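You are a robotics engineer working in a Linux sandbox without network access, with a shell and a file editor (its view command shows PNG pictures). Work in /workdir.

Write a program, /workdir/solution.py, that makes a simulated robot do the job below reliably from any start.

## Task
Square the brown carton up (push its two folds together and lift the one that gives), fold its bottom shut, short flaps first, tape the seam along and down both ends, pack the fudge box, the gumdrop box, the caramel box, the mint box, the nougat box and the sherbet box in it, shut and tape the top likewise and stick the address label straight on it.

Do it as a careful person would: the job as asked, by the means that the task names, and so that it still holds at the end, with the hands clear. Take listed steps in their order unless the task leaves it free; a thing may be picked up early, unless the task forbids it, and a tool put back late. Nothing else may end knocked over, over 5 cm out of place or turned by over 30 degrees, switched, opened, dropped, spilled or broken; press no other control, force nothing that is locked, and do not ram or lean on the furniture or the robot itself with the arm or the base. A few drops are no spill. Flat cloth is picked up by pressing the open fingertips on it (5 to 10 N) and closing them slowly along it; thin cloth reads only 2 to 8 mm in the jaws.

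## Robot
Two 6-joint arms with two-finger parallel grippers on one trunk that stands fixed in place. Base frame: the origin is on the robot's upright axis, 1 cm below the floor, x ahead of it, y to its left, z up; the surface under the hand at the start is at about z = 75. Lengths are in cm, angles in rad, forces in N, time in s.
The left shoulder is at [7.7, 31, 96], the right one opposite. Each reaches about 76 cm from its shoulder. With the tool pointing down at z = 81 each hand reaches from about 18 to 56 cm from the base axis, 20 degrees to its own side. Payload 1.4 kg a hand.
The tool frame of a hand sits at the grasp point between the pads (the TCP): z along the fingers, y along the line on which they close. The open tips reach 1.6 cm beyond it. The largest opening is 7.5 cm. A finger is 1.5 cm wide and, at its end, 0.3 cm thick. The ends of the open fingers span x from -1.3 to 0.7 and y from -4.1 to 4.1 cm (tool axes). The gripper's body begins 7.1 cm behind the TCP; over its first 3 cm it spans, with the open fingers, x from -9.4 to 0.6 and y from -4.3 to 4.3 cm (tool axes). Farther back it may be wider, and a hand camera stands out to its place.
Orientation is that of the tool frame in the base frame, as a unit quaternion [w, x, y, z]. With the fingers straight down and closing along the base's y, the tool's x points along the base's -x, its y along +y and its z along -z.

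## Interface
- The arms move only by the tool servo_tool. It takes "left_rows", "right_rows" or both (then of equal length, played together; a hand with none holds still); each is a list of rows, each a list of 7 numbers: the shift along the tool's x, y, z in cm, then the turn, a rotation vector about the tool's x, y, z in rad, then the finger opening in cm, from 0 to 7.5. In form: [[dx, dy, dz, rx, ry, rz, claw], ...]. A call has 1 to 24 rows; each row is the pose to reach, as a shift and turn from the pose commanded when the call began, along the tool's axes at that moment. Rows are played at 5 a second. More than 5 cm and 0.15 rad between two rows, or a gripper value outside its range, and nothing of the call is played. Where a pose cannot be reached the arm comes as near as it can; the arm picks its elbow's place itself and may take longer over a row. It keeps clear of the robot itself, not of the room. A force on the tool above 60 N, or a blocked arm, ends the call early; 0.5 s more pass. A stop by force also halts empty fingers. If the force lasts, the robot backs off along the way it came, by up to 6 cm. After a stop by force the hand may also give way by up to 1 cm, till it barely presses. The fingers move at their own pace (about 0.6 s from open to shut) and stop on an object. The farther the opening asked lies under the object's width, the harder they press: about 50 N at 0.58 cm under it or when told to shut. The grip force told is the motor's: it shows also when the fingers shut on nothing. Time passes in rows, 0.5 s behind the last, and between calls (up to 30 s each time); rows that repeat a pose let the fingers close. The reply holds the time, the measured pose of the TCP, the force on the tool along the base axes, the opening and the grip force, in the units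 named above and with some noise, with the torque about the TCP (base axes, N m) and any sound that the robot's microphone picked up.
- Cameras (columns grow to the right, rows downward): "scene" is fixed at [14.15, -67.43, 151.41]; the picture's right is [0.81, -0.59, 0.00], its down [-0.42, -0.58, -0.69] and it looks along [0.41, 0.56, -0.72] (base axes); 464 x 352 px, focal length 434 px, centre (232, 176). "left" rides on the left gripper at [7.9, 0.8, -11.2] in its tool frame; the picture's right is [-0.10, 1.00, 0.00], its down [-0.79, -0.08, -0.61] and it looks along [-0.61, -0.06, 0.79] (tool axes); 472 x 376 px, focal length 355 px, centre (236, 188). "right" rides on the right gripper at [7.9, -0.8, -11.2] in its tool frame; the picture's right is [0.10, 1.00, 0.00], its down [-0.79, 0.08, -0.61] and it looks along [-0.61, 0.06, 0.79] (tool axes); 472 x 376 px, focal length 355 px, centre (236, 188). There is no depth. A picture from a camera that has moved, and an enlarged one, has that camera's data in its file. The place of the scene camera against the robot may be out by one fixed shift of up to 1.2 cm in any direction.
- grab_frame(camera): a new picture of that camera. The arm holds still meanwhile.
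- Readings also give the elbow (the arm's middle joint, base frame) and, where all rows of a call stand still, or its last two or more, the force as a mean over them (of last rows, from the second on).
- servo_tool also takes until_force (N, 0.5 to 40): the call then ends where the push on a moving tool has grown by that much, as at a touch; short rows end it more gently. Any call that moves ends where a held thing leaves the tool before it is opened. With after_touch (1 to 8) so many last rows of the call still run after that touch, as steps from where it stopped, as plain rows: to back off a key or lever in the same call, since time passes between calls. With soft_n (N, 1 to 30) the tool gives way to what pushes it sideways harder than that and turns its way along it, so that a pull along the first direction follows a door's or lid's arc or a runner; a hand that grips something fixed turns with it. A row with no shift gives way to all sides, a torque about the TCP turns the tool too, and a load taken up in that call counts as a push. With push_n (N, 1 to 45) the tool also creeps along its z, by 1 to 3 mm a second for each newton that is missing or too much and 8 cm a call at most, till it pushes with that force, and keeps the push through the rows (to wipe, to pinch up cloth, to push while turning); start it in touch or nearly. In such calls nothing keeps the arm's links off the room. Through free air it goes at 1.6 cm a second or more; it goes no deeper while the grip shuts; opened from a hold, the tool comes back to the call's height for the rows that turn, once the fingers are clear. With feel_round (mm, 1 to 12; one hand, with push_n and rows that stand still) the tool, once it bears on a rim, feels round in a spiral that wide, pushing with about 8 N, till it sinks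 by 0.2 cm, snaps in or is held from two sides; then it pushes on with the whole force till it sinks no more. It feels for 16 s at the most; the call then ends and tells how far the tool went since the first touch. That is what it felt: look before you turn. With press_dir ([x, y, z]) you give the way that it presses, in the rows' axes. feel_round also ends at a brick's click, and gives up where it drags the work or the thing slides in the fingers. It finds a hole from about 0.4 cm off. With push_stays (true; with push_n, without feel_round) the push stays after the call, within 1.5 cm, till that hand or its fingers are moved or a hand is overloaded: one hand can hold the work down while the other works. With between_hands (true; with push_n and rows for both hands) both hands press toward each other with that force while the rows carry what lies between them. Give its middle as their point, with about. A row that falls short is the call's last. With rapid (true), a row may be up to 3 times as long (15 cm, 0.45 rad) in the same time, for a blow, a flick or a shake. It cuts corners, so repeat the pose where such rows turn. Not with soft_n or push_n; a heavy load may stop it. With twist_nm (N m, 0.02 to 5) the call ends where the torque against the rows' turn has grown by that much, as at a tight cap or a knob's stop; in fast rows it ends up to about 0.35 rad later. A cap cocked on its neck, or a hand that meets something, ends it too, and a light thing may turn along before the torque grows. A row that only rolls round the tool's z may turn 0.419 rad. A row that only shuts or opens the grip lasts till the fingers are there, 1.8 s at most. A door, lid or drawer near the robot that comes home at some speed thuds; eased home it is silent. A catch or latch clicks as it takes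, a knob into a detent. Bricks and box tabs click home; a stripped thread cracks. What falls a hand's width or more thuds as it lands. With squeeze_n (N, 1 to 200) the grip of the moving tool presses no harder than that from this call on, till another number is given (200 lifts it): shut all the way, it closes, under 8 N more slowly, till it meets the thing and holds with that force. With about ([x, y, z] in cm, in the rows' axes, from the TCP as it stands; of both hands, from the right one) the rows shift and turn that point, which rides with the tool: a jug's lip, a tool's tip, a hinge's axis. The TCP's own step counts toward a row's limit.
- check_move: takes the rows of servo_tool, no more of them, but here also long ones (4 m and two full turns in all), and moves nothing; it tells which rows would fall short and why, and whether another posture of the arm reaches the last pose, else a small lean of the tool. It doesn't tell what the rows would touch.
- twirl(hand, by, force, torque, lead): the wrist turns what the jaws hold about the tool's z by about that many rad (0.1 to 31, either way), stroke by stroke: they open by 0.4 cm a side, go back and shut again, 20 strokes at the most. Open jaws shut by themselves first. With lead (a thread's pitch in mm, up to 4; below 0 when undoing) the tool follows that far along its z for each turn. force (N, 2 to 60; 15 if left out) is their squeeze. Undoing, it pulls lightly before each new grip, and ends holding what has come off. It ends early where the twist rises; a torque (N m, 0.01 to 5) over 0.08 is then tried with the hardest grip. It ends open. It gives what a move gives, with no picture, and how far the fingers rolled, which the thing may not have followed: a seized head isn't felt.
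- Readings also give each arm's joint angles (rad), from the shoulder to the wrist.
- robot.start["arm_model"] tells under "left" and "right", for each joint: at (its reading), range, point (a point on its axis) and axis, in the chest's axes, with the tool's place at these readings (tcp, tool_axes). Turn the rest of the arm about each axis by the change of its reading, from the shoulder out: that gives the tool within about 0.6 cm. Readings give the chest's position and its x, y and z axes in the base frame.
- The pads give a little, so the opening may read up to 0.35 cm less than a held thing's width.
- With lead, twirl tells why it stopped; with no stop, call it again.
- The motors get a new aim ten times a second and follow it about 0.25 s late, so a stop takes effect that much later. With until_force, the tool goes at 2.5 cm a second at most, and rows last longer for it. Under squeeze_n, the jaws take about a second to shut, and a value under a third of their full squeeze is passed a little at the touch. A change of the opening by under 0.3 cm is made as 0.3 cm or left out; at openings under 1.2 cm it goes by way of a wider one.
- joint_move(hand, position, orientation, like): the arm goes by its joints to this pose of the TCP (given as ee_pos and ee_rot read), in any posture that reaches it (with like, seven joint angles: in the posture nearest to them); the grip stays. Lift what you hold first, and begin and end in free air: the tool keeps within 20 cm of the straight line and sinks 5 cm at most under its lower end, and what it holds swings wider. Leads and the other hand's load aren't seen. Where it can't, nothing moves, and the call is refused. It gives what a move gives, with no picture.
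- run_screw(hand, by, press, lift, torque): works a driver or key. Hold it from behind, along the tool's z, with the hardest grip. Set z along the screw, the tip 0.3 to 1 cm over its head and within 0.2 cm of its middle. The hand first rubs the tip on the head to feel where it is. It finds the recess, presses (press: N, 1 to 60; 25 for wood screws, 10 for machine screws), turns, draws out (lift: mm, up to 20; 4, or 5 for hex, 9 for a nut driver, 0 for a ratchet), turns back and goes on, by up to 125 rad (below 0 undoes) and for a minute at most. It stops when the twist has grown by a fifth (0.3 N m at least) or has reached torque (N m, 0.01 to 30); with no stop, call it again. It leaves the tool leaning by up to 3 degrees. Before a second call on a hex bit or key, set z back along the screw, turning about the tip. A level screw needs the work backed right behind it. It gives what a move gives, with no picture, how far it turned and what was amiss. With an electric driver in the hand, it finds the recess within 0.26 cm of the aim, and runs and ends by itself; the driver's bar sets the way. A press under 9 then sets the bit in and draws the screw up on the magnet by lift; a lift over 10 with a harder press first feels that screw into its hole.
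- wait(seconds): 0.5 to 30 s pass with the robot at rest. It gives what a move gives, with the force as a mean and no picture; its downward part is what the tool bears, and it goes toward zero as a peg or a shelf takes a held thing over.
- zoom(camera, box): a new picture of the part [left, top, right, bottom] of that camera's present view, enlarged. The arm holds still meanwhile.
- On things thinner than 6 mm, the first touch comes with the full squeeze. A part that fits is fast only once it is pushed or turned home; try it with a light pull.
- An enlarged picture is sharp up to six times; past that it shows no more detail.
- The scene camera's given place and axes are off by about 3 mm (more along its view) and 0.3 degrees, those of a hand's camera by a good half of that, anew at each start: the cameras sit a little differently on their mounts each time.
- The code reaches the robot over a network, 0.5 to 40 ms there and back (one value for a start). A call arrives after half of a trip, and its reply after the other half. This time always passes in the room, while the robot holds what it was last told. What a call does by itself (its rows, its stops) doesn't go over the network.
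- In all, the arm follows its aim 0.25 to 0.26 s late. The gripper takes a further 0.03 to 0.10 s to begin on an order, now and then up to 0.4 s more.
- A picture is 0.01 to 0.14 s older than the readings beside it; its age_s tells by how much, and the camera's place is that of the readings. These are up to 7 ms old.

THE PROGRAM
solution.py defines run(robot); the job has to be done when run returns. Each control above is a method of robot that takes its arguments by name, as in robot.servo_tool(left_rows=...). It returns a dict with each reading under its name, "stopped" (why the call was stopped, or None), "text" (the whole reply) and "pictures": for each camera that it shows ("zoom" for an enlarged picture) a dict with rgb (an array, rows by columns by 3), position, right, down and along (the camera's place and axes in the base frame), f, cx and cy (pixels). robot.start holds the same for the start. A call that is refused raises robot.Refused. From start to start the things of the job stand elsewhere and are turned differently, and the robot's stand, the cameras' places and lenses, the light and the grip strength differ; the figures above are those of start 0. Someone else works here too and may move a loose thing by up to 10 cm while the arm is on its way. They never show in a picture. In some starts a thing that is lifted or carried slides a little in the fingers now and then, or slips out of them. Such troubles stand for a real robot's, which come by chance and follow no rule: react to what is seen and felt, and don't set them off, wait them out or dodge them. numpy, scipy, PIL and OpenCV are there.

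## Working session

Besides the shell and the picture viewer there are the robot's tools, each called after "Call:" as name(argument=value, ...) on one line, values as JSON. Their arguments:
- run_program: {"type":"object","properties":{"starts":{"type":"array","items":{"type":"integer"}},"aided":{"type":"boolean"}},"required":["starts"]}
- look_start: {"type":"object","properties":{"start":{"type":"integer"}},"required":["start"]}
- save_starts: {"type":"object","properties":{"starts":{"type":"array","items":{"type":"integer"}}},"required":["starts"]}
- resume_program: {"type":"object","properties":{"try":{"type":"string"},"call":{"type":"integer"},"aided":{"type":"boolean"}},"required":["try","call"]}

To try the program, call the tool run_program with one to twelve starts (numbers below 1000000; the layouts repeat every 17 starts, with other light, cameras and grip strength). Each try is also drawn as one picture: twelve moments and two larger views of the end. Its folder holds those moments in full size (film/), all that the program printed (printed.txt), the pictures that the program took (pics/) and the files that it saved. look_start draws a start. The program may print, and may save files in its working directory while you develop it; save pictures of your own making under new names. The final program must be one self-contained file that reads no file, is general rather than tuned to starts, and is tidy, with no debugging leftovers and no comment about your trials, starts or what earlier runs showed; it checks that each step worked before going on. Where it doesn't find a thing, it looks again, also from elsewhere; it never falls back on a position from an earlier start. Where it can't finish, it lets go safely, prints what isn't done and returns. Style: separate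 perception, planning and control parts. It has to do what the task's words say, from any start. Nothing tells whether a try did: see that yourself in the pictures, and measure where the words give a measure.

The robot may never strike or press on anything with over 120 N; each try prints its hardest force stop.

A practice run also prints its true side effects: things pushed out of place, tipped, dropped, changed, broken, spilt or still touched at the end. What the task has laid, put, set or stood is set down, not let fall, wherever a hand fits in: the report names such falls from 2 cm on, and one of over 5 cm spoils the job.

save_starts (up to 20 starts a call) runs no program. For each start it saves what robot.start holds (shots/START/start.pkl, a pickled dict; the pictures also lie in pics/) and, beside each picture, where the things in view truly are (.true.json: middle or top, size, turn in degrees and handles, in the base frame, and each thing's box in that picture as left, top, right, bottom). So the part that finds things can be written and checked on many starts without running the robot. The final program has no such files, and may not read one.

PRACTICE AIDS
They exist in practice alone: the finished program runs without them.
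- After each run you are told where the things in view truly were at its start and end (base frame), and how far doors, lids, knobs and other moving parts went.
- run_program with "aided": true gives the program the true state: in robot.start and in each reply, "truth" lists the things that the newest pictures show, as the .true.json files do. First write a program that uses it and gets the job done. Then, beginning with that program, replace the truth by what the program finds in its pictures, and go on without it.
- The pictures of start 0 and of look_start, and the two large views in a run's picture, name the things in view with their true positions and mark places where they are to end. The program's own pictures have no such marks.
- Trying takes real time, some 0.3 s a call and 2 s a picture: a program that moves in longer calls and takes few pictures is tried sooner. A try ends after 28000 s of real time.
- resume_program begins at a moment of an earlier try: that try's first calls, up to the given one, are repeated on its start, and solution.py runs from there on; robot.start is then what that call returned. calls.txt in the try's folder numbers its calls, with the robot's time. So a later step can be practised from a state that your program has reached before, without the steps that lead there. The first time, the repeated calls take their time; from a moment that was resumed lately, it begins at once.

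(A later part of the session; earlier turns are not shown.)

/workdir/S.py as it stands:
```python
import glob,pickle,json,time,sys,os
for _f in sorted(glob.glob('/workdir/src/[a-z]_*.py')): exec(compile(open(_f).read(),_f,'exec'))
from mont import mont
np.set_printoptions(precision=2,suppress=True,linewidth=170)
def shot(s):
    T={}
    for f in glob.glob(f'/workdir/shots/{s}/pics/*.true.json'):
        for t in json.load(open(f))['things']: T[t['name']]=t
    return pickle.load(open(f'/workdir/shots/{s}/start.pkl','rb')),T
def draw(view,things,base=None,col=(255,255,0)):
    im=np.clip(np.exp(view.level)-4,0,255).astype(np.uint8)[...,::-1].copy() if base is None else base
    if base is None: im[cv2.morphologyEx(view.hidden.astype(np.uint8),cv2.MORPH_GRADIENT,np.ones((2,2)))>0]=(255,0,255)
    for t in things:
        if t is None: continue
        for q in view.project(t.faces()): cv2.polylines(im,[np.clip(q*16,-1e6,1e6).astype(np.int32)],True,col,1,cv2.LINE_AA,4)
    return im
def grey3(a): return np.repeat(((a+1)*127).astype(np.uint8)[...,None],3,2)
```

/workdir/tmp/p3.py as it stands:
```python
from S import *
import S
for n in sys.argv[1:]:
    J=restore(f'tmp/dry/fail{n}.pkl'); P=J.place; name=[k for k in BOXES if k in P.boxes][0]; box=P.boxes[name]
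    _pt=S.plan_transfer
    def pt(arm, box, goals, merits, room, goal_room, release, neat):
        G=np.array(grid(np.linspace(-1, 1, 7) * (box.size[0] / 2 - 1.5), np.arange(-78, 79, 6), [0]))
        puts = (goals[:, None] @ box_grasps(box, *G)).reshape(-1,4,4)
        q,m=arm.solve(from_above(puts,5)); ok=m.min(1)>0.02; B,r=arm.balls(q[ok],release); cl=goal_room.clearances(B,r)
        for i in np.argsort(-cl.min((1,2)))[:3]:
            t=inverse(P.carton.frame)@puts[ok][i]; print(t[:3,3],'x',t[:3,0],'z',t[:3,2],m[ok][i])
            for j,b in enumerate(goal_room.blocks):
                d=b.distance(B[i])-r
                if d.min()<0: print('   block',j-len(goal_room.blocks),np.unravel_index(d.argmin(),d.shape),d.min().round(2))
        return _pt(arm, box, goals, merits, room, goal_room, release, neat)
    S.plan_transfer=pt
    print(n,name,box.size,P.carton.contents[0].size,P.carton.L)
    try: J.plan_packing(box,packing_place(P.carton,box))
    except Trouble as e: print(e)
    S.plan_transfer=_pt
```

```bash
cd /workdir && cat src/h_control.py src/i_eyes.py
```

```text
# =============================================================================================
# Control: driving the two arms
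# =============================================================================================

class Hands:
    """Moves the tools to true poses; the arm models turn these into what the motors should read."""

    def __init__(self, robot):
        self.robot = robot
        self.reading = dict(robot.start)
        self.ideal = {hand: Arm(hand) for hand in HANDS}
        self.arm = dict(self.ideal)
        self.order = {hand: self.read_pose(hand) for hand in HANDS}
        self.gap = dict.fromkeys(HANDS, OPEN)
        self.load = dict.fromkeys(HANDS)
        self.pinching = dict.fromkeys(HANDS, False)
        self.holding_down = dict.fromkeys(HANDS, False)
        self.adrift = set()

    def call(self, control, **arguments):
        try:
            reply = getattr(self.robot, control)(**arguments)
        except self.robot.Refused as refusal:
            raise Trouble(f'{control} was refused: {refusal}') from refusal
        self.reading.update(reply)
        return reply

    def read_pose(self, hand):
        w, x, y, z = self.reading[f'{hand}_ee_rot']
        return pose(self.reading[f'{hand}_ee_pos'], Rotation.from_quat([x, y, z, w]).as_matrix())

    def joints(self, hand):
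        return self.ideal[hand].solve(self.read_pose(hand))[0]

    def ordered_joints(self, hand):
        return self.ideal[hand].solve(self.order[hand])[0]

    def tool(self, hand):
        return self.arm[hand].tool(self.joints(hand))

    def fingertip(self, hand):
        return apply(self.tool(hand), FINGERTIP)

    def opening(self, hand):
        return self.reading[f'{hand}_finger_gap']

    def holds(self, hand):
        """Whether something thick is still between the shut fingers."""
        self.wait(1)
        return self.opening(hand) > 1

    def busy(self, hand):
        return self.pinching[hand] or self.holding_down[hand]

    def balls(self, hand):
        return self.arm[hand].balls(self.joints(hand), self.opening(hand), self.load[hand])

    def pressing(self, hand, tool, force):
        return self.arm[hand].exerting(tool, (force, FINGERTIP))

    def wait(self, seconds):
        self.call('wait', seconds=seconds)

    def move(self, step=3., turn=0.13, **goals):
        """Straight through the poses given for each hand, by at most `step` and `turn` a row."""
        corners = {hand: [self.order[hand]] for hand in goals}
        for hand, tools in goals.items():
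            joints, margins = self.arm[hand].solve(np.reshape(tools, (-1, 4, 4)))
            if margins.min() < -0.08:
                raise Trouble(f'a pose is out of the {hand} arm\'s reach')
            corners[hand] += list(self.ideal[hand].tool(np.clip(joints, *JOINT_RANGE)))
        paths = {hand: [] for hand in goals}
        for legs in zip(*(zip(poses, poses[1:]) for poses in corners.values())):
            count = 1 + int(max(max(norm(place_of(second) - place_of(first)) / step,
                                    norm(turn_between(first, second)) / turn) for first, second in legs))
            for hand, leg in zip(goals, legs):
                paths[hand] += [blend(*leg, (index + 1) / count) for index in range(count)]
        self.play(paths)

    def insist(self, **goals):
        """A move of open fingers. The robot stops it if card that was between both pads comes free; it then goes on."""
        try:
            self.move(**goals)
        except Trouble as trouble:
            if 'left the tool' not in str(trouble):
                raise
            self.move(**goals)

    def play(self, paths, **options):
        count = len(next(iter(paths.values())))
        for batch in np.array_split(np.arange(count), -(-count // 24)):
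            rows = {f'{hand}_rows': [self.row(hand, path[index]) for index in batch] for hand, path in paths.items()}
            reply = self.call('servo_tool', **rows, **options)
            self.adrift.update(hand for hand in HANDS if reply['stopped'] or f'{hand} hand out of reach' in reply['text'])
            for hand, path in paths.items():
                self.order[hand] = self.read_pose(hand) if reply['stopped'] else path[batch[-1]]
            if reply['stopped']:
                raise Trouble(f'a move was cut short ({reply["stopped"]})')

    def aim_anew(self, hand, order):
        """After a stop or a shortfall, the pose from which the robot counts its rows is not known. This sets it."""
        x, y, z, w = Rotation.from_matrix(order[:3, :3]).as_quat().tolist()
        self.order[hand] = self.read_pose(hand)
        with contextlib.suppress(Trouble):
            if not self.call('joint_move', hand=hand, position=place_of(order).tolist(), orientation=[w, x, y, z])['stopped']:
                self.order[hand] = order
                self.adrift.remove(hand)

    def row(self, hand, target):
        offset = apply(inverse(self.order[hand]), place_of(target))
        return [*offset.tolist(), *turn_between(self.order[hand], target).tolist(), float(self.gap[hand])]

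    def grip(self, **gaps):
        gaps = {hand: gap for hand, gap in gaps.items() if gap != self.gap[hand]}
        if gaps:
            self.gap.update(gaps)
            self.play({hand: [self.order[hand]] for hand in gaps}, squeeze_n=200)

    def grip_gently(self, hand, squeeze):
        """Under 8 N the fingers shut slowly, so they meet the thing with that force first."""
        self.gap[hand] = 0
        for force in (7, squeeze):
            self.play({hand: [self.order[hand]] * 3}, squeeze_n=force)

    def pinch(self, hand):
        self.pinching[hand] = True
        self.grip(**{hand: 0})

    def unpinch(self, hand, clear):
        self.grip(**{hand: PINCH_GAP})
        self.pinching[hand] = False
        self.move(**{hand: clear}, step=2)

    def draw_back(self, hand, distance, way=None):
        """Along the fingers or the given way, as far as the arm can."""
        tool = self.tool(hand)
        tools = pose(np.outer(np.linspace(0, distance, 9), -tool[:3, 2] if way is None else unit(way))) @ tool
        self.move(**{hand: tools[max(0, np.cumprod(self.arm[hand].solve(tools)[1] > -0.02).sum() - 1)]}, step=2)

    def travel(self, hand, goal, room, step=4.5):
        """To a tool pose or a posture, round whatever is in the room."""
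        arm = self.arm[hand]
        if goal.ndim == 2:
            goal, margin = arm.solve(goal)
            if margin < -0.03:
                raise Trouble(f'a goal is out of the {hand} arm\'s reach')
        if hand in self.adrift:
            self.aim_anew(hand, self.read_pose(hand))
        start, goal = np.clip([self.ordered_joints(hand), goal], *JOINT_RANGE)
        if np.abs(goal - start).max() < 0.003:
            return
        room = replace(room, balls=self.balls(OTHER[hand]))
        poses = self.ideal[hand].tool(plan_route(arm, start, goal, room, self.opening(hand), self.load[hand]))
        path = [poses[0]]
        for before, after in zip(poses, poses[1:]):
            if norm(place_of(after) - place_of(path[-1])) > step or norm(turn_between(path[-1], after)) > 0.032 * step:
                path.append(before)
        self.play({hand: path[1:] + [poses[-1]]})
        if hand in self.adrift:
            if norm(place_of(poses[-1] - self.read_pose(hand))) > 4:
                raise Trouble(f'the {hand} arm fell short of its goal')
            self.aim_anew(hand, poses[-1])


# =============================================================================================
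# Control: taking pictures, and keeping track of the things
# =============================================================================================

class Eyes:
    """Points the cameras, and enters what they find in the workplace."""

    def __init__(self, hands, place):
        self.hands, self.place = hands, place
        self.calibration = Calibration()
        self.overview = None

    def shoot(self, camera, box=None):
        hands = self.hands
        if box is None:
            picture = hands.call('grab_frame', camera=camera)['pictures'][camera]
        else:
            picture = hands.call('zoom', camera=camera, box=[int(side) for side in box])['pictures']['zoom']
        return Shot(camera, picture, {hand: hands.joints(hand) for hand in HANDS},
                    {hand: hands.opening(hand) for hand in HANDS}, dict(hands.load))

    def view(self, camera, box=None):
        return self.calibration.view(self.shoot(camera, box))

    def close_up(self, point, size):
        """The scene camera's view of about so many cm round a point."""
        whole = self.overview
        half = whole.size / 2 * min(1., whole.focal * size / norm(point - place_of(whole.frame)) / whole.size[1])
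        middle = np.clip(whole.project(point), half, whole.size - half)
        return self.view('scene', [*(middle - half), *(middle + half)])

    def tour(self, hand, targets, distances, room):
        hands, shots = self.hands, []
        room = replace(room, balls=hands.balls(OTHER[hand]))
        for joints in spread_out([viewpoints(hand, hands.arm[hand], target, distances, room) for target in targets],
                                 hands.joints(hand)):
            with contextlib.suppress(Trouble):
                hands.travel(hand, joints, room)
                shots.append(self.shoot(hand))
        return shots

    def glance(self, hand, target, distances, unlike=(), steepness=35, side=None):
        """Views of the target from a handy posture: one, or none if there is no way.

        If it can, the camera keeps away from the views `unlike`, and on the given `side` of the target.
        """
        hands, room = self.hands, room_of(self.place)
        if hands.busy(hand) or hands.load[hand] is not None:
            return []
        arm, (middles, radii) = hands.arm[hand], hands.balls(OTHER[hand])
        room = replace(room, balls=(middles, radii - 3.5 * hands.busy(OTHER[hand])))
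        joints = viewpoints(hand, arm, target, distances, room, steepness)
        if not len(joints):
            return []
        cost = norm((joints - hands.joints(hand)) * [1.5, 1, 1, 1, 1, 0.7])
        sights = unit(place_of(arm.tool(joints) @ hand_camera(hand)) - target)
        if side is not None:
            cost += 8 * norm(sights - unit(side))
        for view in unlike:
            cost += 6 * ramp(norm(sights - unit(place_of(view.frame) - target)), 0.6, 0)
        middles, radii = arm.balls(joints, 0)
        scene_line = np.linspace(target, place_of(self.overview.frame), 20)
        cost += 3 * ramp((cdist(middles.reshape(-1, 3), scene_line).min(1).reshape(-1, len(radii)) - radii).min(1), 16, 0)
        for index in np.argsort(cost)[:3]:
            with contextlib.suppress(Trouble):
                hands.travel(hand, joints[index], room)
                return [self.view(hand)]
        return []

    def survey(self):
        """Calibrate the arms and cameras on the flat carton, then find everything else."""
        hands, place, calibration = self.hands, self.place, self.calibration
        for hand in HANDS:
            hands.travel(hand, REST[hand], Room(84))
        hands.grip(left=0, right=0)
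        carton = self.find_carton_roughly()
        room = Room(carton.table + 7, (Block(shift(carton.x + 54, 0, 100), vec(30, 100, 60)),))
        width, height = self.overview.size
        shots = [self.shoot('scene', [left * width, top * height, (left + 0.6) * width, (top + 0.6) * height])
                 for left, top in zip(*grid([0, 0.4], [0, 0.4]))]
        sides = []
        for hand in HANDS:
            side = SIDE[hand]
            corners = [(17, 10), (17, -10), (-17, 10), (-17, -10), (17, 10), (17, -10), (-10, 0), (10, 0), (0, 0)]
            shots += self.tour(hand, [carton.point(side * along, across, 0) for along, across in corners], (25, 45), room)
            beside = [(-7, 34), (12, 34), (20, 18)]
            sides += self.tour(hand, [carton.place + [ahead, -side * out, 0] for ahead, out in beside], (33, 48), room)
            hands.travel(hand, REST[hand], room)
        place.carton, miss = calibration.fit(shots, carton)
        if miss > 0.25:
            raise Trouble('the cameras do not agree on where the carton lies')
        hands.arm = {hand: calibration.arm(hand) for hand in HANDS}
        views = [calibration.view(shot) for shot in shots + sides]
        for ahead, out in ((0, 30), (20, 25), (-10, 40), (10, 50)):
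            missing = self.find_things(views)
            for hand in {'left' if name in BOXES else 'right' for name in missing}:
                targets = [carton.place + [ahead + step, -SIDE[hand] * out, 0] for step in (-8, 8)]
                views += [calibration.view(shot) for shot in self.tour(hand, targets, (30, 55), room)]
            if not missing:
                return self.find_furniture(views)
        raise Trouble('not found: ' + ', '.join(missing))

    def find_carton_roughly(self):
        self.overview = self.view('scene')
        carton = find_flat_carton(self.overview, 75)
        for hand, side in itertools.product(HANDS, (-10, 10, -25)):
            if not carton:
                for shot in self.tour(hand, [vec(42, side, 75)], (48, 62), Room(88)):
                    carton = find_flat_carton(self.calibration.view(shot), 75)
                self.hands.travel(hand, REST[hand], Room(88))
        if not carton:
            raise Trouble('not found: the carton')
        return carton

    def find_things(self, views):
        """Look for what is not found yet; gives the names of what is still missing."""
        place, (x, y, table) = self.place, self.place.carton.place
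        place.gun = place.gun or find_gun(Gun(x - 13, y - 40, table, 0), 21, views)
        place.label = place.label or find_label(Label(x + 20, y - 28, table, 0), 18, views)
        for name in sorted(set(BOXES) - set(place.boxes), key=PLAINEST_FIRST.index):
            box = find_box(name, Box(x + 5, y + 25, table, 0), 36, views, place.things())
            if box:
                place.boxes[name] = box
        found = {'tape gun': place.gun, 'label': place.label, **dict.fromkeys(BOXES), **place.boxes}
        return [name for name, thing in found.items() if not thing]

    def find_furniture(self, views):
        place, middle = self.place, self.place.carton.place
        place.edges = [find_edge(middle + 10 * X, 90, np.arange(30, 80, 0.7), 50, views),
                       find_edge(middle + 10 * X, -90, np.arange(40, 80, 0.7), 50, views),
                       find_edge(middle, 180, np.arange(13, 30, 0.7), 90, views)]
        front = find_edge(middle + 6 * Y, 180, -np.arange(16, 45, 0.7), 40, views)
        place.board = Board(front.x, front.y, front.table, front.yaw + 180)

    def look_at_carton(self, hands=HANDS, or_else=(), **spread):
        """Fit the carton anew; `spread` tells by how much its place and angles may differ from the belief.

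        If the belief does not fit, the states `or_else` are tried as well.
        """
        belief, views = self.place.carton, []
        middle = belief.faces().reshape(-1, 3).mean(0)
        for wider in (1, 2, 4):
            for hand in hands:
                views += self.glance(hand, middle, np.add((34, 50), 2 * wider), views)
            sightings = [sight_carton(view) for view in views[-4:] + [self.close_up(middle, 44 + 6 * wider)]]
            for expected in (belief, *or_else):
                carton = fit_carton(expected, carton_spread(expected, spread, wider), sightings)
                if carton:
                    self.place.carton = carton
                    return carton
        raise Trouble('the carton is not as it should be')

    def look_for(self, thing, find, hands, height):
        """Find a thing again from two sides, and farther afield if it is not where it was."""
        middle, views = thing.faces().reshape(-1, 3).mean(0), []
        for reach, distances in ((4, (18, 30)), (13, (28, 45)), (26, (38, 58))):
            for hand in hands:
                views += self.glance(hand, middle, np.add(distances, height), views, steepness=30)
            found = find(reach, [view.beside(self.place.carton) for view in views + [self.close_up(middle, 20 + height + 2 * reach)]])
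            if found:
                return found
        raise Trouble(f'the {type(thing).__name__.lower()} is not to be seen')

    def look_at_box(self, name):
        place, box = self.place, self.place.boxes[name]
        place.boxes[name] = self.look_for(box, lambda reach, views: find_box(name, box, reach, views, place.things(box)),
                                          HANDS if box.y < 5 else ('left', 'left'), 0)
        return place.boxes[name]

    def look_at_gun(self):
        gun = self.place.gun
        self.place.gun = self.look_for(gun, lambda reach, views: find_gun(gun, reach, views), ('right', 'right'), 10)
        return self.place.gun

    def look_at_label(self):
        label = self.place.label
        self.place.label = self.look_for(label, lambda reach, views: find_label(label, reach, views), ('right', 'right'), 5)
        return self.place.label

    def look_at_laid_label(self, expected):
        middle, views = place_of(expected.face), [self.view('right')] if self.hands.pinching['right'] else []
        for _ in range(2):
            views += self.glance('left', middle, (19, 34), views, steepness=25)
            label = find_laid_label(expected, views + [self.close_up(middle, 26)])
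            if label:
                return label
        raise Trouble('the label is not on the carton')

    def look_at_tape(self):
        """Whether tape shows wherever the seam's line can be seen."""
        carton = self.place.carton
        views = [self.close_up(carton.point(0, 0, carton.top - 3), 36)]
        for hand in HANDS:
            outward = carton.way(SIDE[hand], 0, 0)
            views += self.glance(hand, carton.point(SIDE[hand] * 8, 0, carton.top), (25, 42), steepness=15, side=outward + 0.7 * UP)
        depths = tape_depths(carton, views)
        print('   tape', np.round(depths * 100))
        return not (depths < 0.08).any()

    def still_there(self, hand, thing, likeness):
        """Whether the hand's camera, as far as it can tell, shows the thing in its place."""
        view = self.view(hand)
        match, visible = agreement(thing, Sighting(view, likeness(view)))
        return match > 0.6 or visible < 0.2
```

```bash
cd /workdir && export PYTHONPATH=$PYTHONPATH:. OMP_NUM_THREADS=1 OPENBLAS_NUM_THREADS=1 && python tmp/p3.py 12 16 2>&1 | head -50; cat dry.py; cat tmp/dry_more.py
```

```text
12 gumdrop [8.   5.13 2.87] [8.  5.2 3.4] -16.32
[-0.56 -2.95  3.51] x [-0.98 -0.03 -0.21] z [ 0.21 -0.12 -0.97] [0.77 0.93]
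   block -18 (np.int64(1), np.int64(28)) -1.18
   block -17 (np.int64(1), np.int64(30)) -1.24
   block -8 (np.int64(1), np.int64(26)) -0.02
   block -6 (np.int64(0), np.int64(26)) -0.02
   block -1 (np.int64(1), np.int64(22)) -1.11
[-0.53 -2.95  3.5 ] x [-0.99 -0.01 -0.1 ] z [ 0.1  -0.12 -0.99] [0.59 0.74]
   block -18 (np.int64(1), np.int64(28)) -1.26
   block -17 (np.int64(1), np.int64(28)) -1.21
   block -8 (np.int64(1), np.int64(26)) -0.04
   block -6 (np.int64(0), np.int64(26)) -0.04
[-0.21 -2.95  3.51] x [-0.98 -0.03 -0.21] z [ 0.21 -0.12 -0.97] [0.76 0.91]
   block -18 (np.int64(1), np.int64(30)) -1.29
   block -17 (np.int64(1), np.int64(28)) -1.1
   block -8 (np.int64(1), np.int64(26)) -0.02
   block -6 (np.int64(0), np.int64(26)) -0.02
   block -1 (np.int64(1), np.int64(22)) -0.78
there is no way to move the box
16 gumdrop [7.92 5.08 2.84] [8.02 5.21 3.41] -16.32
[ 0.13 -2.92  3.51] x [-0.98 -0.03 -0.21] z [ 0.21 -0.12 -0.97] [0.66 0.81]
   block -17 (np.int64(1), np.int64(30)) -1.21
   block -1 (np.int64(1), np.int64(22)) -0.46
[ 1.23 -2.88  3.4 ] x [-0.95 -0.04 -0.31] z [ 0.31 -0.12 -0.94] [0.82 0.97]
   block -17 (np.int64(1), np.int64(28)) -1.24
   block -3 (np.int64(1), np.int64(22)) -0.26
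   block -1 (np.int64(1), np.int64(22)) -0.67
[ 1.68 -2.95  3.08] x [-0.99 -0.02 -0.16] z [ 0.16 -0.12 -0.98] [0.52 0.61]
   block -17 (np.int64(1), np.int64(28)) -1.25
   block -8 (np.int64(1), np.int64(26)) -0.01
   block -6 (np.int64(0), np.int64(26)) -0.01
   block -2 (np.int64(1), np.int64(10)) -0.6
there is no way to move the box
"""kinematic dry run with perfect perception: dry.py [layouts] (from=step)"""
from tmp.g2 import *
import S, traceback
from fake import Fake
from multiprocessing import Pool
S.lag=S.dbg=S.tc=S.tips=lambda *a,**k:""; OUT=[]; S.print=lambda *a,**k:OUT.append(' '.join(map(str,a))) if str(a[0]).startswith(('Trying','!')) else None
class V:
    def __init__(s,F): s.frame=F
Eyes.view=lambda s,cam,box=None:V(s.hands.tool(cam)@hand_camera(cam))
Eyes.still_there=lambda *a:True
def lac(s,hands=HANDS,**k):
    c=s.place.carton; v=[]
    for h in hands:
        if not s.hands.busy(h) and s.hands.load[h] is None: v+=s.glance(h,c.faces().reshape(-1,3).mean(0),(36,52),v) or OUT.append('noview') or []
    return c
Eyes.look_at_carton=lac
def lf(s,thing,find,hands,height):
    v=[]
    for h in hands: v+=s.glance(h,thing.faces().reshape(-1,3).mean(0),np.add((18,30),height),v,steepness=30) or s.glance(h,thing.faces().reshape(-1,3).mean(0),np.add((28,45),height),v,steepness=30)
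    if not v: OUT.append('noview '+type(thing).__name__)
    return thing
Eyes.look_for=lf
Eyes.close_up=lambda *a:None
S.find_laid_label=lambda e,v:e if len(v)>1 else OUT.append('noview laid') or e
S.tape_depths=lambda c,v:np.ones(1) if len(v)>2 else OUT.append('noview tape') or np.ones(1)
exec(open('/workdir/tmp/dry_more.py').read())
_op=Hands.opening
def opening(s,h):
    fr=sys._getframe(1); n=fr.f_code.co_name
    return fr.f_locals['box'].size[1] if 'box' in fr.f_locals else 2.1 if 'gun' in n else .3 if n=='pinch' else _op(s,h)
Hands.opening=opening
def one(n):
    del OUT[:]; R=Fake(n%17); J=S.JOB=Job(R); P=workplace(n); M=[m for m in sorted(glob.glob('/workdir/runs/*/mark0.pkl')) if int(m.split('start')[1].split('/')[0])%17==n and m.split('/')[3]>'074']
    if M: K=restore(M[-1])[0]; P=K.place; J.hands.arm=K.hands.arm; OUT.append('real')
    J.place.__dict__.update(P.__dict__); J.eyes.overview=V(pose(R.start['pictures']['scene']['position'])); J.dev={}; t0=time.time(); what=''
    try:
        for h in HANDS: J.hands.travel(h,REST[h],Room(84))
        J.eyes.survey=lambda:None
        for i,(what,step) in enumerate(J.steps()): step()
    except Exception as e: OUT.append(f'FAILED {what} {e!r} '+' < '.join(f'{f.name}:{f.lineno}' for f in traceback.extract_tb(e.__traceback__)[::-1][:5])); J.hands.robot=None; del J.eyes.survey; J.eyes.overview=None; save(f'tmp/dry/fail{n}.pkl',J)
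    return f'{n} {f(J.spot) if J.spot else ""} {time.time()-t0:.0f}s '+'; '.join(dict.fromkeys(OUT)).replace('Trying again: ','~')
if __name__=='__main__':
    for o in Pool(2).imap(one,[int(a) for a in sys.argv[1:]] or range(17)): print(o,flush=True)
_ro=Taper.roller
def _roller(s):
    r=_ro(s)
    if r[2]<1 and r[0]>0: r[0]=max(r[0],13.5)
    return r
Taper.roller=_roller
```

```bash
cd /workdir && export PYTHONPATH=$PYTHONPATH:. OMP_NUM_THREADS=1 OPENBLAS_NUM_THREADS=1 && time python dry.py 2>&1 | cut -c1-600
```

```text
0 (45,-17,-49) 15s real; ~the roller does not get over the edge; ~there is no way to take hold of the tape gun; FAILED put the tape gun back NoWay('there is no way to take hold of the tape gun') best_of:56 < plan_gun_grasp:18 < take_gun:255 < <lambda>:280 < <lambda>:53
1 (44,-14,-44) 15s real; ~the roller does not get over the edge; ~there is no way to take hold of the tape gun; FAILED put the tape gun back NoWay('there is no way to take hold of the tape gun') best_of:56 < plan_gun_grasp:18 < take_gun:255 < <lambda>:280 < <lambda>:53
2 (41,-5,-40) 12s real; ~the roller does not get over the edge; FAILED pack the fudge box Trouble('it did not work in several tries') until:42 < pack:232 < g:97 < <lambda>:747 < one:39
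3 (42,-6,-40) 12s real; ~the roller does not get over the edge; FAILED pack the fudge box Trouble('it did not work in several tries') until:42 < pack:232 < g:97 < <lambda>:747 < one:39
4 (42,-6,-40) 13s real; ~the roller does not get over the edge; FAILED pack the gumdrop box Trouble('it did not work in several tries') until:42 < pack:232 < g:97 < <lambda>:747 < one:39
5 (42,-6,-42) 16s real; ~the roller does not get over the edge; FAILED pack the gumdrop box Trouble('it did not work in several tries') until:42 < pack:232 < g:97 < <lambda>:747 < one:39
6 (42,-6,-39) 14s real; ~the roller does not get over the edge; ~there is no way to take hold of the tape gun; FAILED put the tape gun back NoWay('there is no way to take hold of the tape gun') best_of:56 < plan_gun_grasp:18 < take_gun:255 < <lambda>:280 < <lambda>:53
7 (42,-6,-40) 16s real; ~the roller does not get over the edge; ~there is no way to take hold of the tape gun; FAILED tape the top NoWay('there is no way to take hold of the tape gun') best_of:56 < plan_gun_grasp:18 < take_gun:255 < <lambda>:280 < <lambda>:53
8 (42,-6,-40) 14s real; ~the roller does not get over the edge; FAILED pack the gumdrop box Trouble('it did not work in several tries') until:42 < pack:232 < g:97 < <lambda>:747 < one:39
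9 (46,-10,-42) 18s real; ~the roller does not get over the edge; ~there is no way to take hold of the tape gun; FAILED put the tape gun back NoWay('there is no way to take hold of the tape gun') best_of:56 < plan_gun_grasp:18 < take_gun:255 < <lambda>:280 < <lambda>:53
10 (44,-12,-45) 17s real; ~the roller does not get over the edge; ~a pose is out of the right arm's reach; FAILED stick the label on Trouble("a pose is out of the right arm's reach") move:70 < _move:107 < stick_label:708 < <lambda>:53 < until:35
11 (41,-6,-42) 18s real; ~the roller does not get over the edge; ~there is no way to take hold of the tape gun; FAILED put the tape gun back NoWay('there is no way to take hold of the tape gun') best_of:56 < plan_gun_grasp:18 < take_gun:255 < <lambda>:280 < <lambda>:53
12 (42,-6,-40) 15s real; ~the roller does not get over the edge; FAILED pack the gumdrop box Trouble('it did not work in several tries') until:42 < pack:232 < g:97 < <lambda>:747 < one:39
13 (42,-6,-40) 15s ~the roller does not get over the edge; ~there is no way to take hold of the tape gun; FAILED tape the top NoWay('there is no way to take hold of the tape gun') best_of:56 < plan_gun_grasp:18 < take_gun:255 < <lambda>:280 < <lambda>:53
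14 (45,-11,-43) 18s real; ~the roller does not get over the edge; ~there is no way to take hold of the tape gun; FAILED put the tape gun back NoWay('there is no way to take hold of the tape gun') best_of:56 < plan_gun_grasp:18 < take_gun:255 < <lambda>:280 < <lambda>:53
15 (41,-6,-42) 7s real; ~the roller does not get over the edge; FAILED pack the gumdrop box Trouble('it did not work in several tries') until:42 < pack:232 < g:97 < <lambda>:747 < one:39
16 (43,-6,-38) 12s real; ~the roller does not get over the edge; FAILED pack the gumdrop box Trouble('it did not work in several tries') until:42 < pack:232 < g:97 < <lambda>:747 < one:39
real	2m7.934s
user	3m54.351s
sys	0m7.402s
```

```bash
cd /workdir && cat src/z_dev.py; cat src/b_arm.py
```

```text
# ---- development harness (not in the final build) ----
import pickle, time, traceback
np.set_printoptions(precision=2, suppress=True, linewidth=160)
class Spy:
    def __init__(s, robot):
        s.r=robot; s.start=robot.start; s.Refused=robot.Refused; s.n=0; s.truth={}; s.fresh={}; s.log=[]; s.take(robot.start); s.said=set(); s.pics=0
    def take(s, r):
        s.last=r
        if 'truth' in r: s.fresh.update({t['name']:t for t in r['truth']}); s.truth.update(s.fresh)
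    def __getattr__(s, name):
        def f(**k):
            s.n+=1; r=getattr(s.r,name)(**k)
            if name in('servo_tool','wait') and 'travel' not in [f.name for f in traceback.extract_stack()]: s.fresh={}
            s.take(r)
            if name in('grab_frame','zoom'): s.pics+=1
            for l in r['text'].split('\n'):
                if not l.startswith(('left_','right_','clock','chest','left joints allow','right joints allow')) and 'times; it has' not in l and l.strip() and l!='taken' and 'rip' not in l.split(): print(f'   [{s.n}]',l[:140])
            return r
        return f
import json, os, sys
CFG=json.load(open('/workdir/dev.json'))
WALLS={'front':(0,8.65),'back':(0,-8.65),'left':(-12.2,0),'right':(12.2,0)}
def true_carton(F):
    """middle, yaw, tilt, angles from the true state"""
    g=lambda n:F.get('brown carton '+n); A={n.split()[2][0]+n.split()[3][0]:t['now'] for n,t in F.items() if 'now' in t and n.startswith('brown')}
    th=A.get('rw',A.get('lw',180-A.get('bw',np.nan))); A['rw']=th; th=90 if np.isnan(th) else th; P,Q=[],[]
    for w,(x,y) in WALLS.items():
        c=np.array([x-y*cos(th),y*sin(th),0]); t=F.get('brown carton') if w=='front' else g(w+' wall'); d=np.array([np.sign(y),0,0]) if y else np.sign(x)*np.array([cos(th),-sin(th),0])
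        if t: P.append(c); Q.append(t['centre'])
        for e,s in (('bottom',-1),('top',1)):
            t=g(f'{w} {e} flap')
            if t: p=c+[0,0,s*(4.7 if x else 5.07)]; P+=[p,p+8*s*d]; Q+=[t['pivot'],np.array(t['pivot'])+8*np.array(t['axis'])]
    if len(P)<3: return None
    P,Q=np.array(P,float),np.array(Q,float); R=Rotation.align_vectors(Q-Q.mean(0),P-P.mean(0))[0].as_matrix()
    true_carton.R=R
    return Q.mean(0)-R@P.mean(0),wrap(bearing(R[:,0])+90,180)-90,np.degrees(np.arccos(min(1,abs(R[2,2])))),A
def tc(tag=''):
    t=true_carton(SPY.fresh)
    if t is None: return tag+' (no truth)'
    m,yaw,tilt,A=t; m=apply(JOB.dev['G'],m); end='t' if JOB.place.carton.other_end_shut else 'b'
    return f"{tag} T({m[0]:.1f},{m[1]:.1f},{yaw+bearing(JOB.dev['G'][:3,0]):.0f}) t{tilt:.0f} c{A.get('rw',A.get('lw',0)):.0f} "+' '.join(f'{k}{v:.0f}' for k,v in sorted(A.items()) if k[1]!='w' and abs(v)>1.5 and (k[1]==end or abs(v-90)>4))
def dbg(tag='',size=50,at=None):
    v=JOB.eyes.close_up(JOB.place.carton.point(0,0,12) if at is None else at,size); cv2.imwrite(f'dbg{SPY.n:04d}.png',np.clip(np.exp(v.level)-4,0,255).astype(np.uint8)[...,::-1] if 'zoom' not in SPY.last['pictures'] else SPY.last['pictures']['zoom']['rgb'][...,::-1])
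    if tag!='': print('  ',SPY.n,tc(str(tag)))
def lag(tag='',hs=HANDS):
    h=JOB.hands; R=JOB.place.carton.frame[:3,:3]; F=lambda v,n=1:' '.join(f'{x:.{n}f}' for x in v)
    print('  ',SPY.n,tag,*[f"| {k[0]} tip {F(apply(inverse(JOB.place.carton.frame),h.fingertip(k)))} lag {F((apply(h.order[k],FINGERTIP)-apply(h.read_pose(k),FINGERTIP))@R)} F {F(np.array(h.reading[k+'_contact_force'])@R,0)} g{h.opening(k):.1f}" for k in hs])
def _wrap(cls,name,after):
    f=getattr(cls,name)
    def g(s,*a,**k):
        r=f(s,*a,**k); after(s,r,*a); return r
    setattr(cls,name,g)
def _seen(s,c,*a):
    if CFG.get('v',1) and 'G' in JOB.dev: print(f"  {SPY.n} see({c.x:.1f},{c.y:.1f},{c.yaw:.0f}) c{c.corner:.0f} "+' '.join(f'{n}{getattr(c,n):.0f}' for n in FLAPS if abs(getattr(c,n))>1.5),tc('|'))
_wrap(Eyes,'look_at_carton',_seen)
SHOTS=[]
_wrap(Eyes,'shoot',lambda s,r,*a:SHOTS.append(r))
def _logged(name):
    f=getattr(Eyes,name)
    def g(s,*a,**k):
        import copy
        del SHOTS[:]; before=copy.deepcopy(s.place); r=None
        try: r=f(s,*a,**k); return r
        finally:
            if SPY: save(f'look{SPY.n:04d}.pkl',dict(name=name,before=before,a=a,k=k,shots=SHOTS,r=r,truth=SPY.fresh,cal=s.calibration,G=JOB.dev.get('G')))
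    setattr(Eyes,name,g)
for _n in ('look_at_carton','look_at_box','look_at_gun','look_at_label','look_at_laid_label','look_at_tape'): _logged(_n)
def _surveyed(s,r):
    t=SPY.truth.get('brown carton'); c=s.place.carton; JOB.dev['gun0']=SPY.truth.get('red tape gun')
    if t: m=apply(pose(t['centre'])@rot_z(t['yaw']),[8.5,0,0]); m[2]=t['foot_top_z'][0]; JOB.dev['G']=c.frame@inverse(pose(m)@rot_z(t['yaw']))
_wrap(Eyes,'survey',_surveyed)
class _P(pickle.Pickler):
    def persistent_id(s,o):
        if isinstance(o,Spy): return 'SPY'
        if isinstance(o,type) and globals().get(o.__name__) is o: return o.__name__
class _U(pickle.Unpickler):
    def persistent_load(s,p): return globals()[p]
def save(name,o): _P(open(name,'wb')).dump(o)
def restore(name): return _U(open(name,'rb')).load()
SPY=None
import builtins
def print(*a,**k):
    if SPY is None or CFG.get('loud') or str(a[0]).startswith(('FAILED','Trying','END','no mark')): builtins.print(*([f'{SPY.n}'] if SPY and str(a[0]).startswith('Trying') else []),*a,**k)
    if SPY is not None: builtins.print(*a,**k,file=open('log.txt','a'))
def summary():
    T=SPY.truth; J=JOB; dbg('',40); t=true_carton(SPY.fresh) or true_carton(T); l=T['address label']; g=T.get('red tape gun'); g0=J.dev.get('gun0')
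    print('END',tc(),'label',np.round(apply(inverse(pose(t[0])@rot_z(t[1])),l['centre']),1),'%.1f'%wrap(l['yaw']+90-t[1],180),l['foot_top_z'],'gun',g0 and (np.subtract(g['centre'],g0['centre']).round(1),g['yaw']-g0['yaw']))
def gun_in_hand(tag):
    J=JOB; h=J.hands; dbg('',50,h.tool('right')[:3,3]-8*UP); t=SPY.fresh.get('red tape gun')
    if t and 'handles' in t:
        F=inverse(h.tool('right')@inverse(J.grasp))@J.dev['G']; print('  ',SPY.n,tag,'gun centre',(apply(F,t['centre'])-[15.35,1.69,0]).round(1),'handle',apply(F,t['handles'][0]).round(1),'roller',J.roller().round(1),tc())
def _around(cls,name,before=None,after=None):
    f=getattr(cls,name)
    def g(s,*a,**k):
        on=SPY is not None and 'G' in JOB.dev
        if on and before: before(s,*a)
        r=f(s,*a,**k)
        if on and after: after(s,r,*a)
        return r
    setattr(cls,name,g)
_around(Taper,'tape_first_half',lambda s:gun_in_hand('start'),lambda s,r:gun_in_hand('half'))
_around(Taper,'tape_second_half',None,lambda s,r:gun_in_hand('end'))
_around(Taper,'roll',None,lambda s,r,*st:print('     ',SPY.n,np.round(st[-1],1),s.roller().round(1)))
_mv=Hands.move
def _move(s,*a,**k):
    who=sys._getframe(1); tag=f'{who.f_code.co_name}:{who.f_lineno-who.f_code.co_firstlineno}'
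    try: return _mv(s,*a,**k)
    finally:
        if SPY is not None and 'G' in JOB.dev and who.f_code.co_name!='roll':
            lag('. '+tag,[h for h in HANDS if h in k or s.busy(h)])
            if {f.name for f in traceback.extract_stack()}&set(CFG.get('trace',[])): dbg('   =')
Hands.move=_move
_around(Hands,'grip_gently',None,lambda s,r,h,*a:print('  ',SPY.n,'gripped',s.opening(h),s.reading[h+'_finger_force']))
_around(Hands,'aim_anew',lambda s,h,o:print('  ',SPY.n,'sync',h,place_of(s.order[h]-s.read_pose(h)).round(1)))
def _lab(s,l,*a):
    t=SPY.fresh.get('address label'); print('  ',SPY.n,'label (%.1f,%.1f,%.1f) b%.0f'%(l.x,l.y,l.yaw,l.bent),t and (apply(JOB.dev['G'],t['centre']).round(1),t['yaw']+90,t['foot_top_z']))
_around(Eyes,'look_at_laid_label',None,_lab); _around(Eyes,'look_at_label',None,_lab)
def _box(s,b,n):
    t=SPY.fresh.get(n+' box'); print('  ',SPY.n,n,'(%.1f,%.1f,%.0f)'%(b.x,b.y,b.yaw),b.size.round(1),t and ((place_of(b.middle)-apply(JOB.dev['G'],t['centre'])).round(1),round(wrap(b.yaw-t['yaw']-90,180)),t['size']))
_around(Eyes,'look_at_box',None,_box)
def _packed(s,r,n):
    c=true_carton(SPY.fresh)
    if c: print('  ',SPY.n,'in:',*[f"{k[0]}{np.round(apply(inverse(pose(c[0])@rot_z(c[1])),t['centre']),1)}{wrap(t['yaw']+90-c[1],180):.0f}/{t['tilt']}" for k in BOXES for t in [SPY.fresh.get(k+' box')] if t and k not in s.place.boxes])
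_around(Packer,'pack',None,_packed)
def run(robot):
    global SPY,JOB
    SPY=Spy(robot); first=0; key=lambda r:[r['clock'],r['left_ee_pos'],r['right_ee_pos']]
    if robot.start['clock']>0:
        import glob
        for f in sorted(glob.glob('/workdir/runs/*/mark*.json'))[::-1]:
            k=json.load(open(f))
            if abs(k[0]-robot.start['clock'])<4 and np.allclose(k[1:],key(robot.start)[1:],atol=.5): break
        else: print('no mark',key(robot.start)); return
        JOB,first,SPY.n,T=restore(f[:-4]+'pkl'); SPY.truth={**T,**SPY.truth}; N=Job(SPY)
        for a,b in ((JOB,N),(JOB.hands,N.hands),(JOB.eyes,N.eyes),(JOB.place,N.place)): a.__dict__.update({**b.__dict__,**a.__dict__})
    else: JOB=Job(SPY); JOB.dev={}
    for i,(what,step) in enumerate(JOB.steps()):
        if i<first: continue
        t0=time.process_time()
        try: step()
        except Exception as e:
            print('FAILED',what,SPY.n,repr(e),' < '.join(f'{f.name}:{f.lineno}' for f in traceback.extract_tb(e.__traceback__)[::-1][:5])); save('fail.pkl',JOB)
            if 'G' in JOB.dev: dbg('end')
            return
        print(f'#{i} {what[:14]} @{SPY.n} {time.process_time()-t0:.0f}s'); save(f'mark{i}.pkl',(JOB,i+1,SPY.n,SPY.truth)); json.dump(key(JOB.hands.reading),open(f'mark{i}.json','w'))
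        if i>=CFG.get('until',99): return
    if 'G' in JOB.dev: summary()


def tips():
    t=true_carton(SPY.fresh); h=JOB.hands
    return ' '.join(str(np.round(h.fingertip(k)[2]-JOB.place.table,1)) for k in HANDS)+' z%.1f'%(apply(JOB.dev['G'],t[0])[2]-JOB.place.table)+' inK '+' '.join(str(np.round(true_carton.R.T@(apply(inverse(JOB.dev['G']),h.fingertip(k))-t[0]),1)) for k in HANDS)


# =============================================================================================
# Model of the arms
# =============================================================================================

HANDS = ('left', 'right')
OTHER = {'left': 'right', 'right': 'left'}
SIDE = {'left': -1, 'right': 1}
JOINT_RANGE = np.array([[-2.58, -1.535, 0.035, -1.535, -1.535, -2.059],
                        [2.58, 2.059, 3.054, 1.535, 1.535, 2.059]])
STIFFNESS = np.array([8000, 8000, 8000, 1000, 1000, 1000.])     # N cm per rad
UPPER_ARM, FOREARM, WRIST_LINK, ELBOW_SET = 26.4, 25.22, 7.4, 0.24
WRIST_TO_TOOL = np.array([4.4, 0, 16.62])
FINGERTIP = np.array([-0.3, 0, 1.6])
BARE_EDGE = np.array([0.7, 0, 1.6])      # of the shut fingertip; the pads show there, so it grips
OPEN = 7.5
ASIDE = {hand: np.array([-1.1 * SIDE[hand], -0.4, 1.8, 1.1, 0, 0]) for hand in HANDS}
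REST = {hand: np.array([-2.05 * SIDE[hand], -0.5, 1.95, 1.1, 0, 0]) for hand in HANDS}
PEDESTAL = Block(shift(2, 0, 85), np.array([15.3, 50, 4]))
TRUNK = Block(shift(-5.5, 0, 135), np.array([4, 4, 45]))

# Balls (x, y, z, radius) in the tool frame that cover the hand and one shut finger.
HAND_BALLS = np.array([[-4.4, 0, -14.5, 3.3], [-4.4, 0, -11.5, 3.3], [-7, 2.6, -8.8, 2.6],
                       [-7, -2.6, -8.8, 2.6], [-1.8, 2.6, -8.8, 2.6], [-1.8, -2.6, -8.8, 2.6],
                       *([out, 0, -12.2, 1.4] for out in (0.5, 2, 3.5, 5, 6.5)), [8.3, 0, -11.7, 2.2]])
FINGER_BALLS = np.array([[-4.5, 1, -5.3, 2], [-1.7, 1, -4, 2], [-1, 0.8, -2, 1.5],
                         [-0.5, 0.5, -0.3, 1], [-0.3, 0.3, 1, 0.7]])
LINK_RADIUS = 3.8


def joint_margin(joints):
    return np.minimum(joints - JOINT_RANGE[0], JOINT_RANGE[1] - joints).min(-1)


def fingertip_at(point, attitude):
    """Tool pose that has the fingertip at the point."""
    return pose(point, attitude[..., :3, :3]) @ pose(-FINGERTIP)


def hand_camera(hand):
    """The camera's pose in the tool frame."""
    along, right = unit([-0.61, 0.06 * SIDE[hand], 0.79]), unit([0.1 * SIDE[hand], 1, 0])
    right = unit(right - along * (along @ right))
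    return pose([7.9, -0.8 * SIDE[hand], -11.2], np.c_[right, np.cross(along, right), along])


class Arm:
    """Kinematics of one arm, given the errors of its mount and of its joint readings."""

    def __init__(self, hand, mount_error=np.zeros(6), joint_error=np.zeros(6)):
        self.base = shift(6, -30 * SIDE[hand], 96) @ twist(mount_error)
        self.joint_error = np.radians(joint_error)

    def chain(self, joints):
        """Tool pose, and the points shoulder, elbow, wrist, hand root and wrist motor."""
        q = np.moveaxis(joints + self.joint_error, -1, 0)
        swing = self.base[:3, :3] @ spin(2, q[0])
        shoulder = place_of(self.base) + 2 * swing[..., 0]
        elbow = shoulder + UPPER_ARM * (swing @ spin(1, q[1]))[..., 2]
        wrist = elbow + FOREARM * (swing @ spin(1, q[1] + q[2] - ELBOW_SET))[..., 2]
        link = swing @ spin(1, q[1] + q[2] + q[3])
        root = wrist + WRIST_LINK * link[..., 2]
        axes = link @ spin(0, q[4]) @ spin(2, q[5])
        return pose(root + axes @ WRIST_TO_TOOL, axes), (shoulder, elbow, wrist, root, root - 6.5 * link[..., 0])

    def tool(self, joints):
        return self.chain(joints)[0]

    def solve(self, tool):
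        """Joint readings for a tool pose, and the margin to their limits (below 0: out of reach)."""
        local = inverse(self.base) @ tool
        root = apply(local, -WRIST_TO_TOOL)
        swing = np.arctan2(root[..., 1], root[..., 0])
        axes = spin(2, -swing) @ local[..., :3, :3]
        pitch = np.arctan2(axes[..., 0, 2], axes[..., 2, 2]) % (2 * np.pi)
        out = norm(root[..., :2]) - 2 - WRIST_LINK * np.sin(pitch)
        up = root[..., 2] - WRIST_LINK * np.cos(pitch)
        span = np.hypot(out, up)
        bend = np.arccos(np.clip((span ** 2 - UPPER_ARM ** 2 - FOREARM ** 2) / (2 * UPPER_ARM * FOREARM), -1, 1))
        lean = np.arctan2(out, up) - np.arctan2(FOREARM * np.sin(bend), UPPER_ARM + FOREARM * np.cos(bend))
        joints = np.stack([swing, lean, bend + ELBOW_SET, pitch - lean - bend - ELBOW_SET,
                           -np.arcsin(np.clip(axes[..., 1, 2], -1, 1)),
                           np.arctan2(axes[..., 1, 0], axes[..., 1, 1])], -1) - self.joint_error
        return joints, np.minimum(joint_margin(joints), (UPPER_ARM + FOREARM - span) / 10)

    def balls(self, joints, gap, load=None):
        """Middles and radii of balls that cover the load, arm and hand; the fingertips come last."""
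        tool, (shoulder, elbow, wrist, root, motor) = self.chain(joints)
        parts = np.linspace(0.2, 1, 5)
        links = np.stack([shoulder + part * (elbow - shoulder) for part in parts[1:]]
                         + [elbow + part * (wrist - elbow) for part in parts] + [root, motor], -2)
        finger = FINGER_BALLS + [0, gap / 2, 0, 0]
        fingers = np.stack([finger, finger * [1, -1, 1, 1]], 1).reshape(-1, 4)
        local = np.vstack(([] if load is None else [load]) + [HAND_BALLS, fingers])
        return (np.concatenate([links, apply(tool, local[:, :3])], -2),
                np.r_[np.full(links.shape[-2] - 2, LINK_RADIUS), 3.4, 3.4, local[:, 3]])

    def swept(self, tools, gap=0., load=None):
        """The balls of all these tool poses together."""
        middles, radii = self.balls(self.solve(np.reshape(tools, (-1, 4, 4)))[0], gap, load)
        return middles.reshape(-1, 3), np.tile(radii, len(middles))

    def straining(self, tool, *forces):
        """The joint angles to aim at so that the soft arm, stopped at `tool`, exerts each (force, tool point)."""
        joints = self.solve(tool)[0]
        changes = (self.tool(joints[..., None, :] + 1e-5 * np.eye(6)) - self.tool(joints)[..., None, :, :]) / 1e-5
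        return joints + sum(apply(changes, point) @ force for force, point in forces) / STIFFNESS

    def exerting(self, tool, *forces):
        return self.tool(self.straining(tool, *forces))
```

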